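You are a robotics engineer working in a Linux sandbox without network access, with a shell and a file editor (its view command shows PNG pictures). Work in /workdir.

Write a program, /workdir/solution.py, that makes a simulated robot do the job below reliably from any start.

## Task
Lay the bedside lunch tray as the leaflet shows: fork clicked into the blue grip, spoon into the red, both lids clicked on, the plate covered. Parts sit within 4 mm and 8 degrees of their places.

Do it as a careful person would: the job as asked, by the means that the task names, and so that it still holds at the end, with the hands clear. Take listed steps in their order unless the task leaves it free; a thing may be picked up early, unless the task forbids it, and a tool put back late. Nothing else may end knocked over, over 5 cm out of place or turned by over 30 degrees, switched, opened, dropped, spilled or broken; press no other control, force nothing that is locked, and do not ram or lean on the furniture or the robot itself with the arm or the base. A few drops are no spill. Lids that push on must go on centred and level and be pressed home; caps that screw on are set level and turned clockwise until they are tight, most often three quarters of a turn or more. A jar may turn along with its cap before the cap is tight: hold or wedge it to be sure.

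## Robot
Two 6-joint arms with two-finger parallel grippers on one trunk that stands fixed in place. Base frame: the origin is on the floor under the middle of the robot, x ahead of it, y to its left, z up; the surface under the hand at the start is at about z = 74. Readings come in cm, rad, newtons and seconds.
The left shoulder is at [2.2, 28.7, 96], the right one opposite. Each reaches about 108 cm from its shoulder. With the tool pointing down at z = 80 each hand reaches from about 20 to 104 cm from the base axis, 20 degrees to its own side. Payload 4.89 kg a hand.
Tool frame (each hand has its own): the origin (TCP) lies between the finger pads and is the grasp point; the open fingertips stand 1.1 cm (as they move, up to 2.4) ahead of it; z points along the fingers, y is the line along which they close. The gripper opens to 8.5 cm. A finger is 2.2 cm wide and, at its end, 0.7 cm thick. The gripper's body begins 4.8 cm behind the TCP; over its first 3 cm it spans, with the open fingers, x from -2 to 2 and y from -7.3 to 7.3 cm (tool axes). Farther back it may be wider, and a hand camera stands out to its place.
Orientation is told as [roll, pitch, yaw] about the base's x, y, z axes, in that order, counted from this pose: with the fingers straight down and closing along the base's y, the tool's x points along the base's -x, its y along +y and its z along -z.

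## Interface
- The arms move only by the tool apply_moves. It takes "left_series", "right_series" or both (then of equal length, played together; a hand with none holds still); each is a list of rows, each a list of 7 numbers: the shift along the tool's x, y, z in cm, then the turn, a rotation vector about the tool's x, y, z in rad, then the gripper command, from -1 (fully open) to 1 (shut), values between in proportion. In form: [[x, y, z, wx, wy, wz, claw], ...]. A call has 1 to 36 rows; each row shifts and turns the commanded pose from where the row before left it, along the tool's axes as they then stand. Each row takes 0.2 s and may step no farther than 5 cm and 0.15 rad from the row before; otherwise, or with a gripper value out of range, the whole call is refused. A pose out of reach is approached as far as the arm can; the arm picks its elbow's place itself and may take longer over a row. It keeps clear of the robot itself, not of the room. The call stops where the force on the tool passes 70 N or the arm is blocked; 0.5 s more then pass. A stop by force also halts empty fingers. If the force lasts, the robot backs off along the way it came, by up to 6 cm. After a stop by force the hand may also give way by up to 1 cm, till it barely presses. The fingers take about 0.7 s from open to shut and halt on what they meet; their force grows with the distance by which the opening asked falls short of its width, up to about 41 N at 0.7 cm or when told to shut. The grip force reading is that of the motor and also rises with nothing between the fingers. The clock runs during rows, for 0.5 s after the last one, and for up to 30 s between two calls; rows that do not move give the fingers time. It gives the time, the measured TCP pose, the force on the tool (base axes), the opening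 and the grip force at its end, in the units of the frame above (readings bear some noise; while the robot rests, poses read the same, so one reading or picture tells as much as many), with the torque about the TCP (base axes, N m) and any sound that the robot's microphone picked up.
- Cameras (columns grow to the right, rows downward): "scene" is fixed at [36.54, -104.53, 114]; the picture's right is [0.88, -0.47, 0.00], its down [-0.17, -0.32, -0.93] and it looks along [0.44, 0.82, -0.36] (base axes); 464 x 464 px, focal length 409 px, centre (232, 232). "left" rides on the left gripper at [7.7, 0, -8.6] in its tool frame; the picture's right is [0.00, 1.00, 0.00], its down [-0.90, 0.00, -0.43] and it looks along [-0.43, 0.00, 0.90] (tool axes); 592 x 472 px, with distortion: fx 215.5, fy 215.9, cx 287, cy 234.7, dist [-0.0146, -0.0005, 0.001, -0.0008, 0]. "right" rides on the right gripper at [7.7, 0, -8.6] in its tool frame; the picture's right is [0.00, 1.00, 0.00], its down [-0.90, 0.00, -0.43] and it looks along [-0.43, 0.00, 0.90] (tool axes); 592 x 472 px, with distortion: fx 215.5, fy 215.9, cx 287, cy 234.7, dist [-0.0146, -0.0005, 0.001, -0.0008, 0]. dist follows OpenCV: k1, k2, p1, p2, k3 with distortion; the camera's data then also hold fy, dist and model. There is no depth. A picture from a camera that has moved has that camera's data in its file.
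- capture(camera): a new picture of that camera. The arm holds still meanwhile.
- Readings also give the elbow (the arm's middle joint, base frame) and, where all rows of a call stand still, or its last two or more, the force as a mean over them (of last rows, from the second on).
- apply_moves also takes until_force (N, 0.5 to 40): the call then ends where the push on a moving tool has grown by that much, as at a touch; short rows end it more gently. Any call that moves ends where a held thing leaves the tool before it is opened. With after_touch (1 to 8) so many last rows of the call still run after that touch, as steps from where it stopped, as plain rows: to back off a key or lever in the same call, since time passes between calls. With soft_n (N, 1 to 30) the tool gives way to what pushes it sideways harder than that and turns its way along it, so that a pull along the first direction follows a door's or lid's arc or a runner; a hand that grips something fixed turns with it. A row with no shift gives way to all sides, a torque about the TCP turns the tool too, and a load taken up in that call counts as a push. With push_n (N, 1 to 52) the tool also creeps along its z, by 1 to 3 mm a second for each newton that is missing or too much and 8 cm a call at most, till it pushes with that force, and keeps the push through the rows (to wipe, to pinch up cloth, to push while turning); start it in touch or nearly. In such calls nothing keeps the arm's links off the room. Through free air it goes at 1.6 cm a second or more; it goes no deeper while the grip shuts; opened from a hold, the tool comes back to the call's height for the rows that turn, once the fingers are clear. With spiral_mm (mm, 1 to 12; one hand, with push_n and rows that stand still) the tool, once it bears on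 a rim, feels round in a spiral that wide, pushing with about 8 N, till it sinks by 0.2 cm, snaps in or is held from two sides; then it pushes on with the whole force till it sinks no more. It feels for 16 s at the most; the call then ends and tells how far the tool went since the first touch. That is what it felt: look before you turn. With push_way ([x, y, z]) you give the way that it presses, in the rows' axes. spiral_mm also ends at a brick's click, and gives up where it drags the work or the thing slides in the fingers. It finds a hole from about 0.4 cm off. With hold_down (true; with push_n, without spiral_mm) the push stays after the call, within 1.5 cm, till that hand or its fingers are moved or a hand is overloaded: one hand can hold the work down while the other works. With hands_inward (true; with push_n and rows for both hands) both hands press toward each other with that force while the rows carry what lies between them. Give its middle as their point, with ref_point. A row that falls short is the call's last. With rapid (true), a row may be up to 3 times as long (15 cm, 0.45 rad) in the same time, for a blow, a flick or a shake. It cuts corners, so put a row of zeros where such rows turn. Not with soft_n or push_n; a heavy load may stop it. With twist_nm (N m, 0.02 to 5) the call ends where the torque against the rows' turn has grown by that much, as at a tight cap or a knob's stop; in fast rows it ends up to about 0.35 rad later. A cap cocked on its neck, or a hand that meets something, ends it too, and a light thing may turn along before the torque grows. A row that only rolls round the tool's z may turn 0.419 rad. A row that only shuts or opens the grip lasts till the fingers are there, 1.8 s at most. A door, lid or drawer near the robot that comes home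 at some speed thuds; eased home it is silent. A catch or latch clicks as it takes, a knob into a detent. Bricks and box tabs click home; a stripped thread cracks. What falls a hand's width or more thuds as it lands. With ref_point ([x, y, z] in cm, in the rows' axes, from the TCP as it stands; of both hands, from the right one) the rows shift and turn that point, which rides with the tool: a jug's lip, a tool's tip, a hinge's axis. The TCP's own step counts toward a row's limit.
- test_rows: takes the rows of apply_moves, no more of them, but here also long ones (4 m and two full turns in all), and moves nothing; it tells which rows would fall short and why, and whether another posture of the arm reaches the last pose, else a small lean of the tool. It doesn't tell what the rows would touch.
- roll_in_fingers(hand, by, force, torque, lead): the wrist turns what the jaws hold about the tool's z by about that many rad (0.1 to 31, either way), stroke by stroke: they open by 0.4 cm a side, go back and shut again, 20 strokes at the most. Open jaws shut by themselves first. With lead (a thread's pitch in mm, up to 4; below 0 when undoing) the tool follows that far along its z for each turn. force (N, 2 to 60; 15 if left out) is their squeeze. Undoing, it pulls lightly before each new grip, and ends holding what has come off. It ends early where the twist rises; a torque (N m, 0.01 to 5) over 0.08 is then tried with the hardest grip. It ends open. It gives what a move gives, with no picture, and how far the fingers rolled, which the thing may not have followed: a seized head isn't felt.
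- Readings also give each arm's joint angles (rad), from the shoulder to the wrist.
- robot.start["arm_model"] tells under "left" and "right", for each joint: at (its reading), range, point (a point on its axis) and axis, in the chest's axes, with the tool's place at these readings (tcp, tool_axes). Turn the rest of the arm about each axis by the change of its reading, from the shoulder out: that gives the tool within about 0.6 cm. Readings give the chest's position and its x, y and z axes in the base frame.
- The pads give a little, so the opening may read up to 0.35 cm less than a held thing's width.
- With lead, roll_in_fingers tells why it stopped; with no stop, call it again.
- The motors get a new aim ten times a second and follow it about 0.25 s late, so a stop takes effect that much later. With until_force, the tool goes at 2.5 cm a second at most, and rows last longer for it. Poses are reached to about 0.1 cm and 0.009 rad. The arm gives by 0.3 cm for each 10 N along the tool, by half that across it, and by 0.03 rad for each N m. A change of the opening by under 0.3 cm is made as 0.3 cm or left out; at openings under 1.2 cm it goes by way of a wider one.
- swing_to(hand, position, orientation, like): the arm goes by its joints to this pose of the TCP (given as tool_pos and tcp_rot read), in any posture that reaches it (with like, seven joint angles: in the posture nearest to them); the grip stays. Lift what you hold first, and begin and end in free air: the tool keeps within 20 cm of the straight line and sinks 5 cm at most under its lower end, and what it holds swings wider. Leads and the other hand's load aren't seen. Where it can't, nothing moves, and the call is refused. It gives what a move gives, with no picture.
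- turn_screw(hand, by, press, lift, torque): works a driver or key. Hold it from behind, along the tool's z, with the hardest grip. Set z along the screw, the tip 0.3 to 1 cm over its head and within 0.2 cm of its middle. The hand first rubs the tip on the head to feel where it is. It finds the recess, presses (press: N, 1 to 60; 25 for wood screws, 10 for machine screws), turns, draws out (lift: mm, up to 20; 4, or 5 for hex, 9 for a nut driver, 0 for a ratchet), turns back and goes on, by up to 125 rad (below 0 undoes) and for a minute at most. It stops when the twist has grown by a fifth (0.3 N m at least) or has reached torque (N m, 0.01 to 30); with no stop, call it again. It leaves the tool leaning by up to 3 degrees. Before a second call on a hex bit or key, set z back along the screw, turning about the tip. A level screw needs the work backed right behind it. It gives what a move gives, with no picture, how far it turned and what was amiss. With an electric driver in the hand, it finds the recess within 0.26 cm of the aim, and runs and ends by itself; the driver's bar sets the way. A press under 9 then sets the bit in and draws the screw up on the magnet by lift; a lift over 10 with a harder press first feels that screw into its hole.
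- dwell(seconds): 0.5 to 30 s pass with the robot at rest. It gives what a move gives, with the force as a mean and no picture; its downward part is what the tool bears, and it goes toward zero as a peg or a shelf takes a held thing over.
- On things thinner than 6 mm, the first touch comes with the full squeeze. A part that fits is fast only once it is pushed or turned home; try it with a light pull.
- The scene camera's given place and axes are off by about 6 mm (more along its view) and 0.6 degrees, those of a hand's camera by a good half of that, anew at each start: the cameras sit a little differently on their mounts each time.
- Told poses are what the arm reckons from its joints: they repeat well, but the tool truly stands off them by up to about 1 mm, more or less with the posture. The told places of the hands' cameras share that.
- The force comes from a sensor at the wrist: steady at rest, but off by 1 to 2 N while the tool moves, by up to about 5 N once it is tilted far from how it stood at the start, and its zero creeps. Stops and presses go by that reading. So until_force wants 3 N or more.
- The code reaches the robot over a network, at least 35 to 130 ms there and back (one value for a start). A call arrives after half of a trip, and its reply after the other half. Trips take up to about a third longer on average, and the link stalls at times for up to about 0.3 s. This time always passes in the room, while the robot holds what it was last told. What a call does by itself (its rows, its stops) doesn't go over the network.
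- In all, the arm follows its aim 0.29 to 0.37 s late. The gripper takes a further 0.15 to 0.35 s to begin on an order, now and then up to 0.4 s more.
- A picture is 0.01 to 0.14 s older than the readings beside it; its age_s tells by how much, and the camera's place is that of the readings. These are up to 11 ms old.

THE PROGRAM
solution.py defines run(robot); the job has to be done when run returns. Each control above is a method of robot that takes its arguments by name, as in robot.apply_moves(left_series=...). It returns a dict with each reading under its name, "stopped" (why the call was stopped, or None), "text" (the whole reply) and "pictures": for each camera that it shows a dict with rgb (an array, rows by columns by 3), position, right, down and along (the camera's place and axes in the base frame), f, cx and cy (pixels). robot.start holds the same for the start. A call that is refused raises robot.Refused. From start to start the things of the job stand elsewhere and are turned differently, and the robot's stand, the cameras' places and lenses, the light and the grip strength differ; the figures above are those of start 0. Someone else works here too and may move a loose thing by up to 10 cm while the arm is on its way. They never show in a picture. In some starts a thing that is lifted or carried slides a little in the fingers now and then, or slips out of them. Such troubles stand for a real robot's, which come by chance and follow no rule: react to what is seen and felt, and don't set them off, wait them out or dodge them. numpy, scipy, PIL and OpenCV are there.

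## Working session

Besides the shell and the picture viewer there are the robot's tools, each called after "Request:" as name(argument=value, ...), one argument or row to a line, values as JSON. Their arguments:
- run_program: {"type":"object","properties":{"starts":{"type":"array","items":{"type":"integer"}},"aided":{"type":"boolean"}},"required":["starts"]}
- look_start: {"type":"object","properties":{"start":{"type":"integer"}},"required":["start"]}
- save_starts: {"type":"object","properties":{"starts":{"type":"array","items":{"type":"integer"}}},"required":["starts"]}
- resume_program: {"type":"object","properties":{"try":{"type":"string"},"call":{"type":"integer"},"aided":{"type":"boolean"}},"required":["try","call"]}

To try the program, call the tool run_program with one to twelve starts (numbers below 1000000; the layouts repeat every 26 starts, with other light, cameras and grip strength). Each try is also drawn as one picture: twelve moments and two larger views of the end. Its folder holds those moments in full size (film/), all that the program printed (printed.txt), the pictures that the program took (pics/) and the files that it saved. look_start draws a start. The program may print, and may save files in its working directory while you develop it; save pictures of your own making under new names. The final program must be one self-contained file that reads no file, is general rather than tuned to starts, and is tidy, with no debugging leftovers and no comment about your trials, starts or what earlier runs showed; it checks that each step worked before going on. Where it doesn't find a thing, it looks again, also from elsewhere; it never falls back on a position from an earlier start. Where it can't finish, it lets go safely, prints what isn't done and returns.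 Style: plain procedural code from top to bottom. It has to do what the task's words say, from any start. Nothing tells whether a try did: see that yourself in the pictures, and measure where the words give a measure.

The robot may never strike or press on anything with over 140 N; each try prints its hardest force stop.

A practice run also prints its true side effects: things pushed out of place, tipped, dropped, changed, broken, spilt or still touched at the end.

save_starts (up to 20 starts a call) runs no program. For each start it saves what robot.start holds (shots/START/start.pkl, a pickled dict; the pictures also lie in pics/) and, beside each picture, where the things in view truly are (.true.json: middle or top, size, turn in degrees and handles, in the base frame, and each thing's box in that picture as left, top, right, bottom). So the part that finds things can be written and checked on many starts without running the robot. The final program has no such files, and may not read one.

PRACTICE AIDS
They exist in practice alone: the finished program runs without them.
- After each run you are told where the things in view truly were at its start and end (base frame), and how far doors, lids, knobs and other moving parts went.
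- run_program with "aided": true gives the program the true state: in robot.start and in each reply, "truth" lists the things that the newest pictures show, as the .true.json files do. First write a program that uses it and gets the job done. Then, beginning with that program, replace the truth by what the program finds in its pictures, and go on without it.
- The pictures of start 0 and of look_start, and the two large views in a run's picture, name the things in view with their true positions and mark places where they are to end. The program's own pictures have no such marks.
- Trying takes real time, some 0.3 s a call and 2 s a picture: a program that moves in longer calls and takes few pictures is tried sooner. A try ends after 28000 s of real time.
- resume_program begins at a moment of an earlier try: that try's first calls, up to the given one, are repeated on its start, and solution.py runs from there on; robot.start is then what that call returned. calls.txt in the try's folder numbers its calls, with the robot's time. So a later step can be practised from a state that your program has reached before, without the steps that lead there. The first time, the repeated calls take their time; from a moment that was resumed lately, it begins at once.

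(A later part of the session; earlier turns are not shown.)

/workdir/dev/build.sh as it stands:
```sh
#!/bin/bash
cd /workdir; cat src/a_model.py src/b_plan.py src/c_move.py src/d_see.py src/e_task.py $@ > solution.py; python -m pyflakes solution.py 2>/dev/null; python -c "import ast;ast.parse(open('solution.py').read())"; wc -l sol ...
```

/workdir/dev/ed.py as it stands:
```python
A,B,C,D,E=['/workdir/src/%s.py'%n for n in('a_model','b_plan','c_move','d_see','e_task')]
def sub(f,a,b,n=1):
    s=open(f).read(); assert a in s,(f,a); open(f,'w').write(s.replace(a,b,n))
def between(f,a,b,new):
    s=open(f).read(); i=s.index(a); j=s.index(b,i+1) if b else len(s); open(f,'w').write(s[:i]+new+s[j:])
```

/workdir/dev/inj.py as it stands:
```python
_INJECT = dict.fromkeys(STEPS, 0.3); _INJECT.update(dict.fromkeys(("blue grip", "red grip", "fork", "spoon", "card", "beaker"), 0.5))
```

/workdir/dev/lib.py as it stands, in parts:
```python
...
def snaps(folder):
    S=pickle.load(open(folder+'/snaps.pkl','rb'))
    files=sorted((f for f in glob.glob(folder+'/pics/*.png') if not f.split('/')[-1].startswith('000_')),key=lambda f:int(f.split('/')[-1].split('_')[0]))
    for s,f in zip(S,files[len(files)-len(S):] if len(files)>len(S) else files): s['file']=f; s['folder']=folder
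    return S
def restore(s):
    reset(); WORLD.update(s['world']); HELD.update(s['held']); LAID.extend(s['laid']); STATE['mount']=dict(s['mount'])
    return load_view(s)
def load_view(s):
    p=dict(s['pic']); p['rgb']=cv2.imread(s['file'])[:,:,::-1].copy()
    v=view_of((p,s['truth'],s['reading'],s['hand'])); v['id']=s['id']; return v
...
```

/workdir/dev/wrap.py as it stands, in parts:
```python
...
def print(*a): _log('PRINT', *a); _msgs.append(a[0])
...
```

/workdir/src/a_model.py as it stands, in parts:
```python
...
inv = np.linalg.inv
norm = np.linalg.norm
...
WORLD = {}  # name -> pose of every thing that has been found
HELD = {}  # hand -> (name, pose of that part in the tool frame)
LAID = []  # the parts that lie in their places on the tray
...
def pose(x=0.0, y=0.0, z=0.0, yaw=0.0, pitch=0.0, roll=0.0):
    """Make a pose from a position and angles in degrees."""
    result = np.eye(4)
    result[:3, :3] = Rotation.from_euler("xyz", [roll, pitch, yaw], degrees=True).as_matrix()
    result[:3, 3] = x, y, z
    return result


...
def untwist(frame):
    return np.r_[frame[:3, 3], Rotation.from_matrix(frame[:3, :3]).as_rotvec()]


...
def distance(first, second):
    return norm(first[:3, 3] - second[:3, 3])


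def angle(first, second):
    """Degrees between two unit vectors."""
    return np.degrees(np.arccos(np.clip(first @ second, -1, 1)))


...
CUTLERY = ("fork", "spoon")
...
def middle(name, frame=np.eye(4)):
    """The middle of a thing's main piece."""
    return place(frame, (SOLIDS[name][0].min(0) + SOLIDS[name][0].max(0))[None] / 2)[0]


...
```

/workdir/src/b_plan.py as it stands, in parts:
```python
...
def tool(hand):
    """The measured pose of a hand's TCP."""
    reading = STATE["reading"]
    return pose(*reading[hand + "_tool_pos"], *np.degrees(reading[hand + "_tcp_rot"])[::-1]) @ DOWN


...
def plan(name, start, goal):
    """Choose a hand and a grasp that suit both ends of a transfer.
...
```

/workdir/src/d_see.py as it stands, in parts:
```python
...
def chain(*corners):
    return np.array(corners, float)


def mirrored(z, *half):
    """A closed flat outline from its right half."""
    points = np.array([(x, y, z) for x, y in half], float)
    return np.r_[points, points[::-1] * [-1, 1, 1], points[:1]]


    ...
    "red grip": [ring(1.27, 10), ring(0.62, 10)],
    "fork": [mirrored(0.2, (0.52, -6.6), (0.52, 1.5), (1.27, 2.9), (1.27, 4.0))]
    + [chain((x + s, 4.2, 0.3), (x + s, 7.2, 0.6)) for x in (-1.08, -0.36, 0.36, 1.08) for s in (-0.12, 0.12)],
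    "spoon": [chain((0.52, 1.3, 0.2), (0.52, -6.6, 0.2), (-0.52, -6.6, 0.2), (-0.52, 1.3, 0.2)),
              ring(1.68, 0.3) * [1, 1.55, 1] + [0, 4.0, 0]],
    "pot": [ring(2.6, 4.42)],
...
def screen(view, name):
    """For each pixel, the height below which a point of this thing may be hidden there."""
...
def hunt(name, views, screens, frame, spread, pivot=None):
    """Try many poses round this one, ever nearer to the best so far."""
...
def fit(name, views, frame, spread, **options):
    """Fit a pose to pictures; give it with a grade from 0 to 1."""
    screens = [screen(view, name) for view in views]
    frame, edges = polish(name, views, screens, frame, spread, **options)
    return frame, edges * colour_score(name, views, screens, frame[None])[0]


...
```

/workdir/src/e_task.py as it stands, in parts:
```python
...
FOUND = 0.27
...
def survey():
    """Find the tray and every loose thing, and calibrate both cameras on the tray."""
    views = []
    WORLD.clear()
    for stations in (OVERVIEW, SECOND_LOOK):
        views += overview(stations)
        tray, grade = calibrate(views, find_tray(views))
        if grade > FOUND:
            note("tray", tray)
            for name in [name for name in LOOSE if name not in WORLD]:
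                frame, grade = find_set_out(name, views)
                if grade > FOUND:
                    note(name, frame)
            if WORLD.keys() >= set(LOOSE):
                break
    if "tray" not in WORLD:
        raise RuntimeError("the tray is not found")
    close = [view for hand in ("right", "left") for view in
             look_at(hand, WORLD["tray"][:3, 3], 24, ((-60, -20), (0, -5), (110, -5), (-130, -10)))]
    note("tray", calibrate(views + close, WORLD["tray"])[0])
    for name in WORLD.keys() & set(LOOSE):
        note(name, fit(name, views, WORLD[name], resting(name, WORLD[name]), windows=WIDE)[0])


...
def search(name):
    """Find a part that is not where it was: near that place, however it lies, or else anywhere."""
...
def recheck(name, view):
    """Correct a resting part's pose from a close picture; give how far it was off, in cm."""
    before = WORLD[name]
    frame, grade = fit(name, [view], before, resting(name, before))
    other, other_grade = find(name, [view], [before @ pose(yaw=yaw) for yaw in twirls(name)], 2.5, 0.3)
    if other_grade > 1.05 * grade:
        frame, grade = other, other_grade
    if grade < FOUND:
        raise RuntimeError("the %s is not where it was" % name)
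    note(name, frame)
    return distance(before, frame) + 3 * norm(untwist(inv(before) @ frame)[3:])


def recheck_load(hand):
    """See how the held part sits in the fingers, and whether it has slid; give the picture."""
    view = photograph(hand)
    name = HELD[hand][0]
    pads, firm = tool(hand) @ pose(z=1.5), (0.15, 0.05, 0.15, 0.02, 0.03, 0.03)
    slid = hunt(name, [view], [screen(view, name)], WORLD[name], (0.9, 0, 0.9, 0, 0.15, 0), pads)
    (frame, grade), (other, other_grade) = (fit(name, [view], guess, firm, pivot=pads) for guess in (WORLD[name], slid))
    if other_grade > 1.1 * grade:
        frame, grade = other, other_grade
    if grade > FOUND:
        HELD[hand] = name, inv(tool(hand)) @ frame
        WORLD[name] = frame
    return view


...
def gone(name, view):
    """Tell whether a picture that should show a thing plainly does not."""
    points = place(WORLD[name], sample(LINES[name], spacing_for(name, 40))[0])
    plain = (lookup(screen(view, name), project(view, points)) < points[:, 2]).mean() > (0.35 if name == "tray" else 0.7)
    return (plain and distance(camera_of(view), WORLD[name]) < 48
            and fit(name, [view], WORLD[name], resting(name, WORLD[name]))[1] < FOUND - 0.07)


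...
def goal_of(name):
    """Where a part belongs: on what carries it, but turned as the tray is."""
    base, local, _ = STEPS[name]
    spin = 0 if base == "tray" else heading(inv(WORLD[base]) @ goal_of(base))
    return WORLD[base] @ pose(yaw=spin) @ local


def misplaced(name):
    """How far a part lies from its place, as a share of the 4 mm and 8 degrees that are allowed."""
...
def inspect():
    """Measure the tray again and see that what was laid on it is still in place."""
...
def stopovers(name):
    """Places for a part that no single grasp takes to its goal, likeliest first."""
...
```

View /workdir/tmp/a.png

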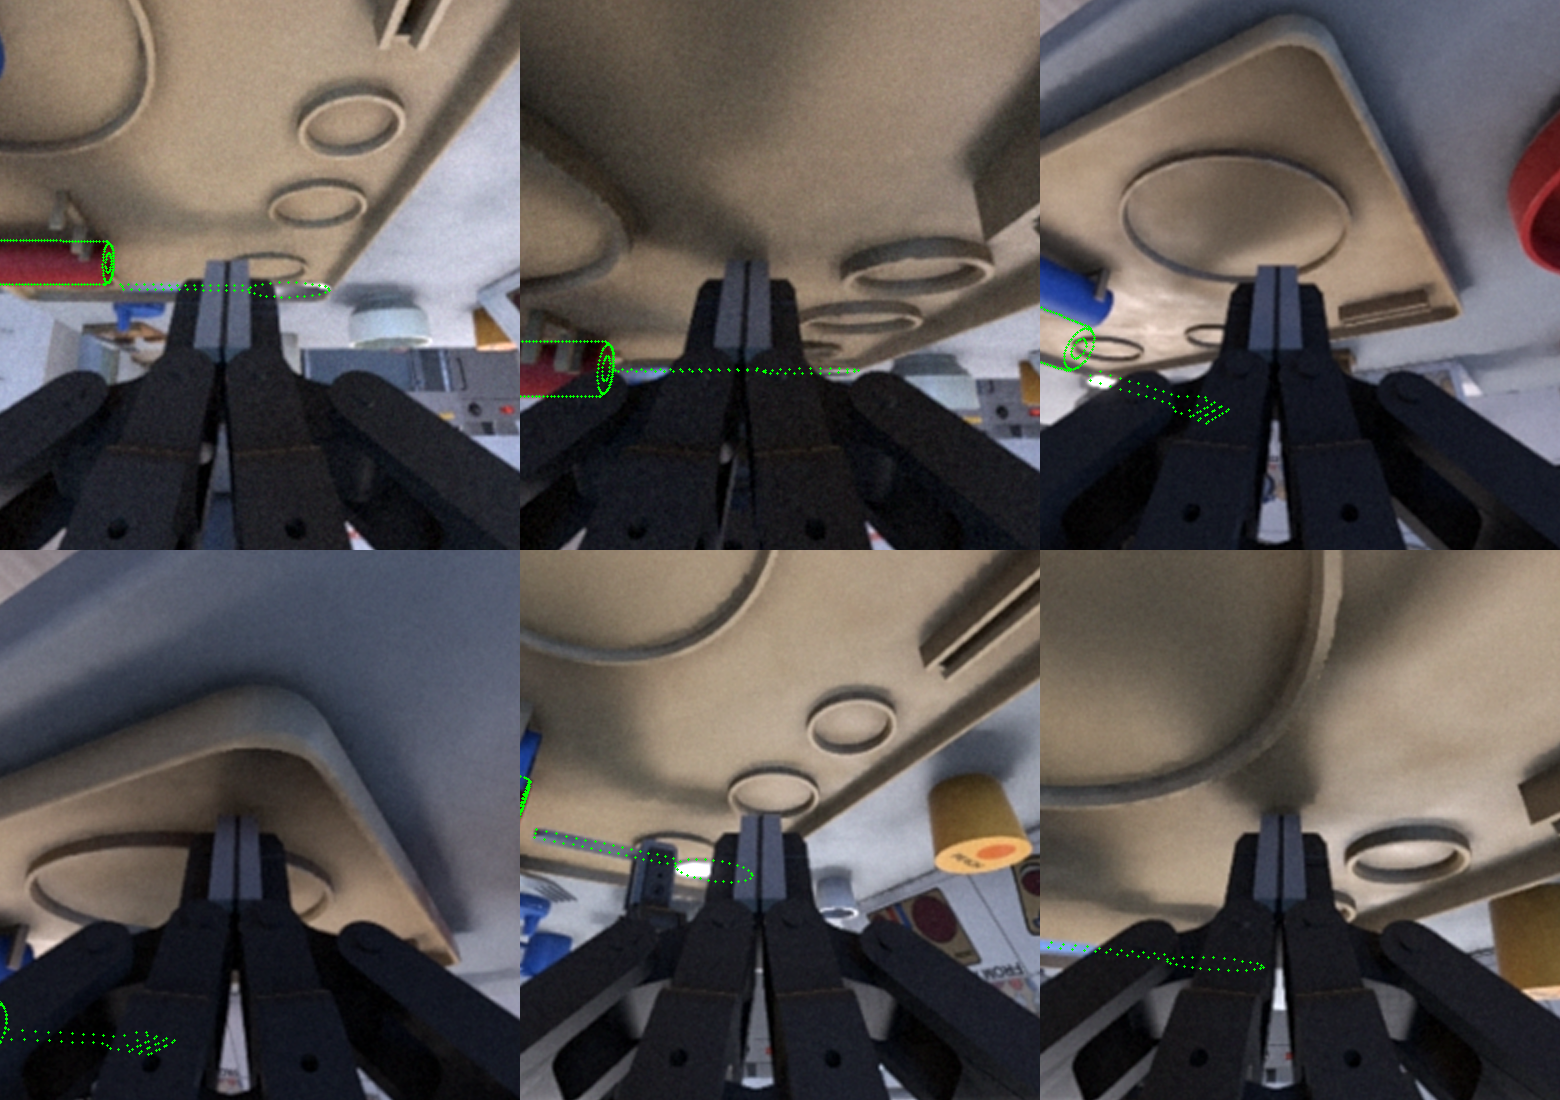

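```bash
cd /workdir/dev; python - <<'E'
from ed import *
between(E,'    pads, firm = tool(hand)','    if grade > FOUND:\n        HELD','''    pads, deep = tool(hand) @ pose(z=1.5), name not in CUTLERY
    frame, grade = fit(name, [view], WORLD[name], (0.15, 0.05, 0, 0.02 * deep, 0.03 * deep, 0.03), pivot=pads)
    slid = hunt(name, [view], [screen(view, name)], WORLD[name], (0.9, 0, 0.9 * deep, 0, 0.15 * deep, 0), pads)
    slid, slid_grade = fit(name, [view], slid, (0.15, 0.05, 0.15 * deep, 0.02 * deep, 0.03 * deep, 0.03), pivot=pads)
    if slid_grade > 1.1 * grade and apart(frame, slid) > 0.7:
        frame, grade = slid, slid_grade
''')
sub(E,"    return distance(before, frame) + 3 * norm(untwist(inv(before) @ frame)[3:])","    return apart(before, frame)")
sub(A,'def angle(first','''def apart(first, second):
    """How far two poses of a small thing differ, in cm, their turn included."""
    return distance(first, second) + 3 * norm(untwist(inv(first) @ second)[3:])


def angle(first''')
sub(D,'mirrored(0.2, (0.52, -6.6), (0.52, 1.5),','mirrored(0.2, (0.3, -6.6), (0.52, -6.0), (0.52, 1.5),')
sub(D,'''    "spoon": [chain((0.52, 1.3, 0.2), (0.52, -6.6, 0.2), (-0.52, -6.6, 0.2), (-0.52, 1.3, 0.2)),
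              ring''','''    "spoon": [mirrored(0.2, (0.52, 1.3), (0.52, -6.0), (0.3, -6.6))[:-1], ring''')
E
cat > t_x.py <<'E'
exec(open('lib.py').read())
# smoke test of search / inspect / watch on recorded views
S=snaps('../runs/020_start0'); print([(s['id'],s['tag'].split('/')[0]) for s in S if 68<s['id']<100])
s=[s for s in S if s['tag'].startswith('check_place:red')][0]; v=restore(s)
vs=[v]+[load_view(x) for x in S if x['tag'].startswith(('check_place:spoon','check_place:pot','check_place:cup'))]
def look_round(t,a): return vs
def overview(): return vs
t=time.time(); WORLD['blue grip']=pose(68,-6,84); search('blue grip'); print(middle('blue grip',WORLD['blue grip']),WORLD['blue grip'][:3,2],[t for t in vs[1]['truth'] if 'grip' in t['name']],time.time()-t)
print([(n,gone(n,vs[2])) for n in WORLD if n not in('rest','stand')]); LAID.append('red grip'); inspect(); print(LAID,misplaced('red grip'),list(stopovers('card'))[0][0][:3,3],len(list(stopovers('fork'))))
print(plan('blue grip',WORLD['blue grip'],goal_of('blue grip'))[::2])
E
python t_x.py; ./build.sh dev/inj.py dev/wrap.py
```

```text
[(76, 'take:red grip'), (81, 'take:red grip'), (87, 'take:red grip'), (89, 'take:red grip'), (91, 'take:red grip'), (93, 'put:red grip'), (98, 'put:red grip')]
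[66.902 -2.893 76.346] [ 0.961  0.274 -0.042] [{'name': 'weighted grip', 'centre': [66.8, -3.1, 76.5], 'size': [2.8, 2.8, 10.0], 'yaw': -75.0, 'tilt': 94, 'foot_top_z': [74.2, 78.7]}, {'name': 'weighted grip', 'centre': [65.5, -19.5, 76.6], 'size': [2.8, 2.8, 10.0], 'yaw': -92.0, 'tilt': 90, 'foot_top_z': [74.9, 78.3]}] 2.810152053833008
[('tray', np.False_), ('leaflet', np.False_), ('plate', np.False_), ('cover', np.False_), ('holder', np.False_), ('bowl', np.False_), ('bowl lid', np.False_), ('spout lid', np.False_), ('red grip', np.False_), ('pot', np.False_), ('beaker', np.False_), ('cup', np.False_), ('spoon', np.False_), ('fork', np.False_), ('card', np.False_), ('blue grip', np.False_)]
['red grip'] 0.5051653956150006 [100.789  17.5    74.2  ] 12
('left', np.float64(0.0))
1496 solution.py
```

Request:
run_program(
  starts=[0,2,3,5,6,10],
  aided=true,
)

```text
start 0: the program ran to its end; ended at 3374 s after 1593 calls; force stops 0; side effects: none; picture: runs/021_start0/film.png
truly, at the start (base frame, cm): bedside tray middle [73.7, -13.2, 75.5], turned -92.0 degrees; lipped plate middle [68.0, 17.0, 75.6], turned -90.0 degrees; pea soup bowl middle [94.9, -39.3, 76.3], turned -8.0 degrees; two-handled holder middle [80.7, -41.9, 76.5], turned -101.0 degrees; peach dessert pot middle [109.6, -44.4, 76.2], turned -67.0 degrees; tablet cup middle [89.3, 12.1, 75.5], turned 108.0 degrees; plate cover middle [93.8, 28.8, 76.8], turned 51.0 degrees; feeding beaker middle [85.6, -60.9, 78.6], turned 171.0 degrees; diet card middle [98.2, -3.3, 77.3], turned -111.0 degrees; weighted grip middle [71.8, 35.3, 79.0], turned 36.0 degrees; weighted grip middle [63.0, 31.4, 79.0], turned 16.0 degrees; short fork middle [60.7, -57.3, 75.8], turned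 12.0 degrees; short spoon middle [65.6, -56.0, 75.5], turned 12.0 degrees; soup bowl lid middle [102.1, -57.3, 75.5], turned -160.0 degrees; spout lid middle [68.2, -39.2, 75.7], turned -118.0 degrees; cutlery rest middle [63.0, -56.1, 74.7], turned -78.0 degrees
truly, at the end (base frame, cm): bedside tray middle [73.7, -13.2, 75.5], turned -91.0 degrees; lipped plate middle [70.1, -2.7, 76.3], turned -90.0 degrees; pea soup bowl middle [65.5, -27.6, 77.1], turned -14.0 degrees; two-handled holder middle [81.3, -26.0, 77.2], turned -91.0 degrees; peach dessert pot middle [83.4, -14.7, 76.9], turned -68.0 degrees; tablet cup middle [83.7, -7.3, 76.2], turned 79.0 degrees; plate cover middle [70.2, -2.9, 79.9], turned 47.0 degrees; feeding beaker middle [81.3, -26.1, 79.7], turned 168.0 degrees; diet card middle [81.5, 1.0, 75.6], turned -92.0 degrees; weighted grip middle [66.0, -14.8, 76.6], turned -92.0 degrees; weighted grip middle [65.5, -19.7, 76.6], turned 89.0 degrees; short fork middle [72.4, -19.9, 76.8], turned 89.0 degrees; short spoon middle [70.5, -34.8, 74.3], turned -91.0 degrees; soup bowl lid middle [65.5, -27.6, 80.2], turned -161.0 degrees; spout lid middle [81.3, -26.1, 85.0], turned -94.0 degrees; cutlery rest middle [63.0, -56.1, 74.7], turned -78.0 degrees
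24 problems; not done: fork, spoon, card, plate, cover cpu 376

start 2: the program ran to its end; ended at 5231 s after 2679 calls; force stops 0; side effects: none; picture: runs/021_start2/film.png
truly, at the start (base frame, cm): bedside tray middle [74.7, 3.5, 75.5], turned 91.0 degrees; lipped plate middle [63.9, 39.2, 75.6], turned -127.0 degrees; pea soup bowl middle [96.8, -11.1, 76.3], turned 84.0 degrees; two-handled holder middle [76.5, -25.0, 76.5], turned -86.0 degrees; peach dessert pot middle [76.9, -37.7, 76.2], turned 40.0 degrees; tablet cup middle [93.8, 2.4, 75.5], turned 91.0 degrees; plate cover middle [92.2, 40.4, 76.8], turned 140.0 degrees; feeding beaker middle [86.4, -22.1, 78.6], turned -84.0 degrees; diet card middle [96.0, 12.5, 77.3], turned -111.0 degrees; weighted grip middle [63.1, 58.2, 79.0], turned -19.0 degrees; weighted grip middle [82.7, 58.0, 79.0], turned -85.0 degrees; short fork middle [63.3, -38.2, 75.8], turned 0.0 degrees; short spoon middle [68.3, -37.9, 75.5], turned 0.0 degrees; soup bowl lid middle [90.9, -32.1, 75.5], turned 177.0 degrees; spout lid middle [65.5, -23.4, 75.7], turned -82.0 degrees; cutlery rest middle [65.8, -37.4, 74.7], turned -90.0 degrees
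truly, at the end (base frame, cm): bedside tray middle [74.7, 3.5, 75.5], turned 91.0 degrees; lipped plate middle [79.1, -7.0, 76.8], turned 94.0 degrees; pea soup bowl middle [82.5, 18.2, 77.1], turned 84.0 degrees; two-handled holder middle [66.8, 15.8, 77.2], turned 83.0 degrees; peach dessert pot middle [64.8, 4.5, 76.9], turned 33.0 degrees; tablet cup middle [65.1, -2.7, 76.4], turned 167.0 degrees; plate cover middle [92.2, 40.4, 76.8], turned 140.0 degrees; feeding beaker middle [66.9, 15.8, 79.7], turned 19.0 degrees; weighted grip middle [82.8, 5.5, 76.6], turned 91.0 degrees; weighted grip middle [82.7, 10.3, 76.6], turned -89.0 degrees; short fork middle [62.6, -9.3, 75.2], turned -178.0 degrees; short spoon middle [76.1, 10.2, 76.5], turned -89.0 degrees; soup bowl lid middle [82.5, 18.2, 80.2], turned 178.0 degrees; spout lid middle [66.9, 15.8, 85.0], turned 91.0 degrees; cutlery rest middle [65.8, -37.5, 74.7], turned -90.0 degrees
38 problems; not done: fork, cup, card, plate, cover cpu 502

start 3: the program ran to its end; ended at 2491 s after 1107 calls; force stops 0; side effects: none; picture: runs/021_start3/film.png
truly, at the start (base frame, cm): bedside tray middle [72.0, -9.6, 75.5], turned -94.0 degrees; lipped plate middle [68.9, 25.4, 75.6], turned 88.0 degrees; pea soup bowl middle [106.0, -41.1, 76.3], turned 47.0 degrees; two-handled holder middle [73.1, -54.2, 76.5], turned 163.0 degrees; peach dessert pot middle [92.6, -22.6, 76.2], turned 108.0 degrees; tablet cup middle [92.5, -13.1, 75.5], turned 70.0 degrees; plate cover middle [94.4, 25.8, 76.8], turned -61.0 degrees; feeding beaker middle [84.8, -62.7, 78.6], turned 69.0 degrees; diet card middle [99.1, -3.4, 77.3], turned -78.0 degrees; weighted grip middle [73.0, 45.6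, 79.0], turned 6.0 degrees; weighted grip middle [80.6, 46.6, 79.0], turned -173.0 degrees; short fork middle [61.5, -39.6, 75.8], turned -16.0 degrees; short spoon middle [66.4, -40.7, 75.5], turned -16.0 degrees; soup bowl lid middle [90.2, -45.0, 75.5], turned 27.0 degrees; spout lid middle [77.8, -38.4, 75.7], turned -33.0 degrees; cutlery rest middle [64.1, -39.6, 74.7], turned -106.0 degrees
truly, at the end (base frame, cm): bedside tray middle [72.0, -9.6, 75.5], turned -94.0 degrees; lipped plate middle [68.6, 1.2, 76.3], turned -95.0 degrees; pea soup bowl middle [63.1, -23.6, 77.1], turned 47.0 degrees; two-handled holder middle [79.0, -22.6, 77.2], turned 87.0 degrees; peach dessert pot middle [92.6, -22.6, 76.2], turned 108.0 degrees; tablet cup middle [82.2, -4.0, 76.2], turned 65.0 degrees; plate cover middle [68.6, 1.2, 79.9], turned -64.0 degrees; feeding beaker middle [79.0, -22.7, 79.7], turned 67.0 degrees; diet card middle [82.9, 4.3, 77.2], turned -94.0 degrees; weighted grip middle [64.1, -10.9, 76.6], turned -94.0 degrees; weighted grip middle [63.9, -15.7, 76.6], turned -93.0 degrees; short fork middle [61.5, -39.6, 75.8], turned -16.0 degrees; short spoon middle [66.4, -40.7, 75.5], turned -16.0 degrees; soup bowl lid middle [63.1, -23.6, 80.2], turned 23.0 degrees; spout lid middle [79.0, -22.7, 85.0], turned -94.0 degrees; cutlery rest middle [64.1, -39.6, 74.7], turned -106.0 degrees
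27 problems; not done: fork, spoon, pot cpu 342

start 5: the program ran to its end; ended at 1644 s after 833 calls; force stops 0; side effects: none; picture: runs/021_start5/film.png
truly, at the start (base frame, cm): bedside tray middle [79.5, -10.0, 75.5], turned -90.0 degrees; lipped plate middle [72.6, 24.3, 75.6], turned -81.0 degrees; pea soup bowl middle [94.8, -36.5, 76.3], turned -9.0 degrees; two-handled holder middle [81.4, -39.7, 76.5], turned -84.0 degrees; peach dessert pot middle [99.0, -11.7, 76.2], turned -83.0 degrees; tablet cup middle [86.3, 16.2, 75.5], turned -80.0 degrees; plate cover middle [95.1, 32.0, 76.8], turned -9.0 degrees; feeding beaker middle [102.6, -50.9, 78.6], turned 154.0 degrees; diet card middle [100.0, 11.3, 77.3], turned -93.0 degrees; weighted grip middle [75.4, 38.2, 79.0], turned -52.0 degrees; weighted grip middle [65.5, 41.0, 79.0], turned 132.0 degrees; short fork middle [67.7, -52.9, 75.8], turned -23.0 degrees; short spoon middle [72.5, -54.5, 75.5], turned -23.0 degrees; soup bowl lid middle [92.3, -48.9, 75.5], turned -80.0 degrees; spout lid middle [67.8, -37.6, 75.7], turned -90.0 degrees; cutlery rest middle [70.3, -53.1, 74.7], turned -113.0 degrees
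truly, at the end (base frame, cm): bedside tray middle [79.5, -10.0, 75.5], turned -90.0 degrees; lipped plate middle [75.6, 0.5, 76.3], turned -92.0 degrees; pea soup bowl middle [71.6, -24.6, 77.1], turned -13.0 degrees; two-handled holder middle [87.3, -22.5, 77.2], turned -90.0 degrees; peach dessert pot middle [97.5, -11.1, 76.4], turned -88.0 degrees; tablet cup middle [89.4, -3.7, 76.2], turned -80.0 degrees; plate cover middle [75.6, 0.6, 79.9], turned -7.0 degrees; feeding beaker middle [87.2, -22.5, 79.7], turned 155.0 degrees; diet card middle [89.5, 4.6, 77.2], turned -90.0 degrees; weighted grip middle [71.4, -11.8, 76.6], turned -90.0 degrees; weighted grip middle [71.4, -16.7, 76.6], turned 90.0 degrees; short fork middle [78.3, -11.8, 76.7], turned 90.0 degrees; short spoon middle [78.0, -16.7, 76.5], turned 90.0 degrees; soup bowl lid middle [71.6, -24.6, 80.2], turned -80.0 degrees; spout lid middle [87.2, -22.5, 85.0], turned -91.0 degrees; cutlery rest middle [70.3, -53.1, 74.7], turned -113.0 degrees
13 problems; not done: pot cpu 170

start 6: the program ran to its end; ended at 1741 s after 890 calls; force stops 0; side effects: none; picture: runs/021_start6/film.png
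truly, at the start (base frame, cm): bedside tray middle [72.8, -5.3, 75.5], turned -89.0 degrees; lipped plate middle [67.1, 29.0, 75.6], turned -167.0 degrees; pea soup bowl middle [95.8, -30.5, 76.3], turned -57.0 degrees; two-handled holder middle [75.3, -35.7, 76.5], turned -84.0 degrees; peach dessert pot middle [94.1, -7.5, 76.2], turned 121.0 degrees; tablet cup middle [92.5, -16.0, 75.5], turned 65.0 degrees; plate cover middle [91.2, 27.0, 76.8], turned -100.0 degrees; feeding beaker middle [102.7, -42.5, 78.6], turned 68.0 degrees; diet card middle [98.2, 2.5, 77.3], turned -89.0 degrees; weighted grip middle [68.2, 47.5, 79.0], turned -54.0 degrees; weighted grip middle [73.7, 43.1, 79.0], turned -3.0 degrees; short fork middle [60.4, -46.0, 75.8], turned -18.0 degrees; short spoon middle [65.2, -47.3, 75.5], turned -18.0 degrees; soup bowl lid middle [86.3, -46.6, 75.5], turned -105.0 degrees; spout lid middle [62.4, -31.8, 75.7], turned 179.0 degrees; cutlery rest middle [63.0, -46.1, 74.7], turned -108.0 degrees
truly, at the end (base frame, cm): bedside tray middle [72.8, -5.3, 75.5], turned -89.0 degrees; lipped plate middle [68.7, 5.0, 76.3], turned -90.0 degrees; pea soup bowl middle [65.1, -20.0, 77.1], turned -57.0 degrees; two-handled holder middle [80.8, -17.5, 77.2], turned -89.0 degrees; peach dessert pot middle [82.6, -6.3, 76.9], turned 111.0 degrees; tablet cup middle [82.6, 1.2, 76.2], turned 107.0 degrees; plate cover middle [68.6, 5.1, 79.9], turned -101.0 degrees; feeding beaker middle [80.8, -17.5, 79.7], turned 69.0 degrees; diet card middle [93.7, 2.8, 74.2], turned -87.0 degrees; weighted grip middle [64.8, -7.3, 76.6], turned 91.0 degrees; weighted grip middle [64.8, -11.9, 76.6], turned -89.0 degrees; short fork middle [71.7, -7.2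, 76.7], turned 91.0 degrees; short spoon middle [71.4, -11.8, 76.5], turned 91.0 degrees; soup bowl lid middle [65.1, -20.0, 80.2], turned -105.0 degrees; spout lid middle [80.8, -17.5, 85.0], turned -90.0 degrees; cutlery rest middle [63.0, -46.1, 74.7], turned -108.0 degrees
13 problems; not done: card cpu 182

start 10: the program ran to its end; ended at 2646 s after 1215 calls; force stops 0; side effects: none; picture: runs/021_start10/film.png
truly, at the start (base frame, cm): bedside tray middle [77.6, -9.7, 75.5], turned -87.0 degrees; lipped plate middle [72.9, 21.5, 75.6], turned -91.0 degrees; pea soup bowl middle [105.0, -37.2, 76.3], turned 127.0 degrees; two-handled holder middle [82.5, -43.9, 76.5], turned -78.0 degrees; peach dessert pot middle [82.0, -55.7, 76.2], turned -155.0 degrees; tablet cup middle [96.8, -16.4, 75.5], turned 88.0 degrees; plate cover middle [93.1, 31.1, 76.8], turned -4.0 degrees; feeding beaker middle [91.5, -58.8, 78.6], turned -87.0 degrees; diet card middle [97.7, 2.7, 77.3], turned -98.0 degrees; weighted grip middle [71.6, 44.7, 79.0], turned -85.0 degrees; weighted grip middle [65.6, 34.3, 79.0], turned -58.0 degrees; short fork middle [67.3, -50.9, 75.8], turned 6.0 degrees; short spoon middle [72.2, -50.1, 75.5], turned 6.0 degrees; soup bowl lid middle [93.5, -49.8, 75.5], turned -90.0 degrees; spout lid middle [67.6, -36.0, 75.7], turned -148.0 degrees; cutlery rest middle [69.7, -49.9, 74.7], turned -84.0 degrees
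truly, at the end (base frame, cm): bedside tray middle [77.6, -9.7, 75.5], turned -87.0 degrees; lipped plate middle [73.0, 0.5, 76.3], turned -85.0 degrees; pea soup bowl middle [70.5, -24.8, 77.1], turned 129.0 degrees; two-handled holder middle [86.1, -21.7, 77.2], turned -86.0 degrees; peach dessert pot middle [87.2, -10.5, 77.2], turned -151.0 degrees; tablet cup middle [97.2, -8.9, 75.8], turned 52.0 degrees; plate cover middle [73.0, 0.4, 79.9], turned 1.0 degrees; feeding beaker middle [86.1, -21.6, 79.7], turned 158.0 degrees; diet card middle [86.7, 5.3, 77.2], turned -87.0 degrees; weighted grip middle [69.9, -12.1, 76.6], turned -87.0 degrees; weighted grip middle [17.8, -8.0, 6.0], turned 127.0 degrees; short fork middle [78.9, -13.9, 74.9], turned -87.0 degrees; short spoon middle [72.3, -50.1, 75.5], turned 6.0 degrees; soup bowl lid middle [70.5, -24.8, 80.2], turned -88.0 degrees; spout lid middle [86.1, -21.6, 85.0], turned -84.0 degrees; cutlery rest middle [69.7, -49.9, 74.7], turned -84.0 degrees
28 problems; not done: red grip, fork, spoon, cup cpu 383
```

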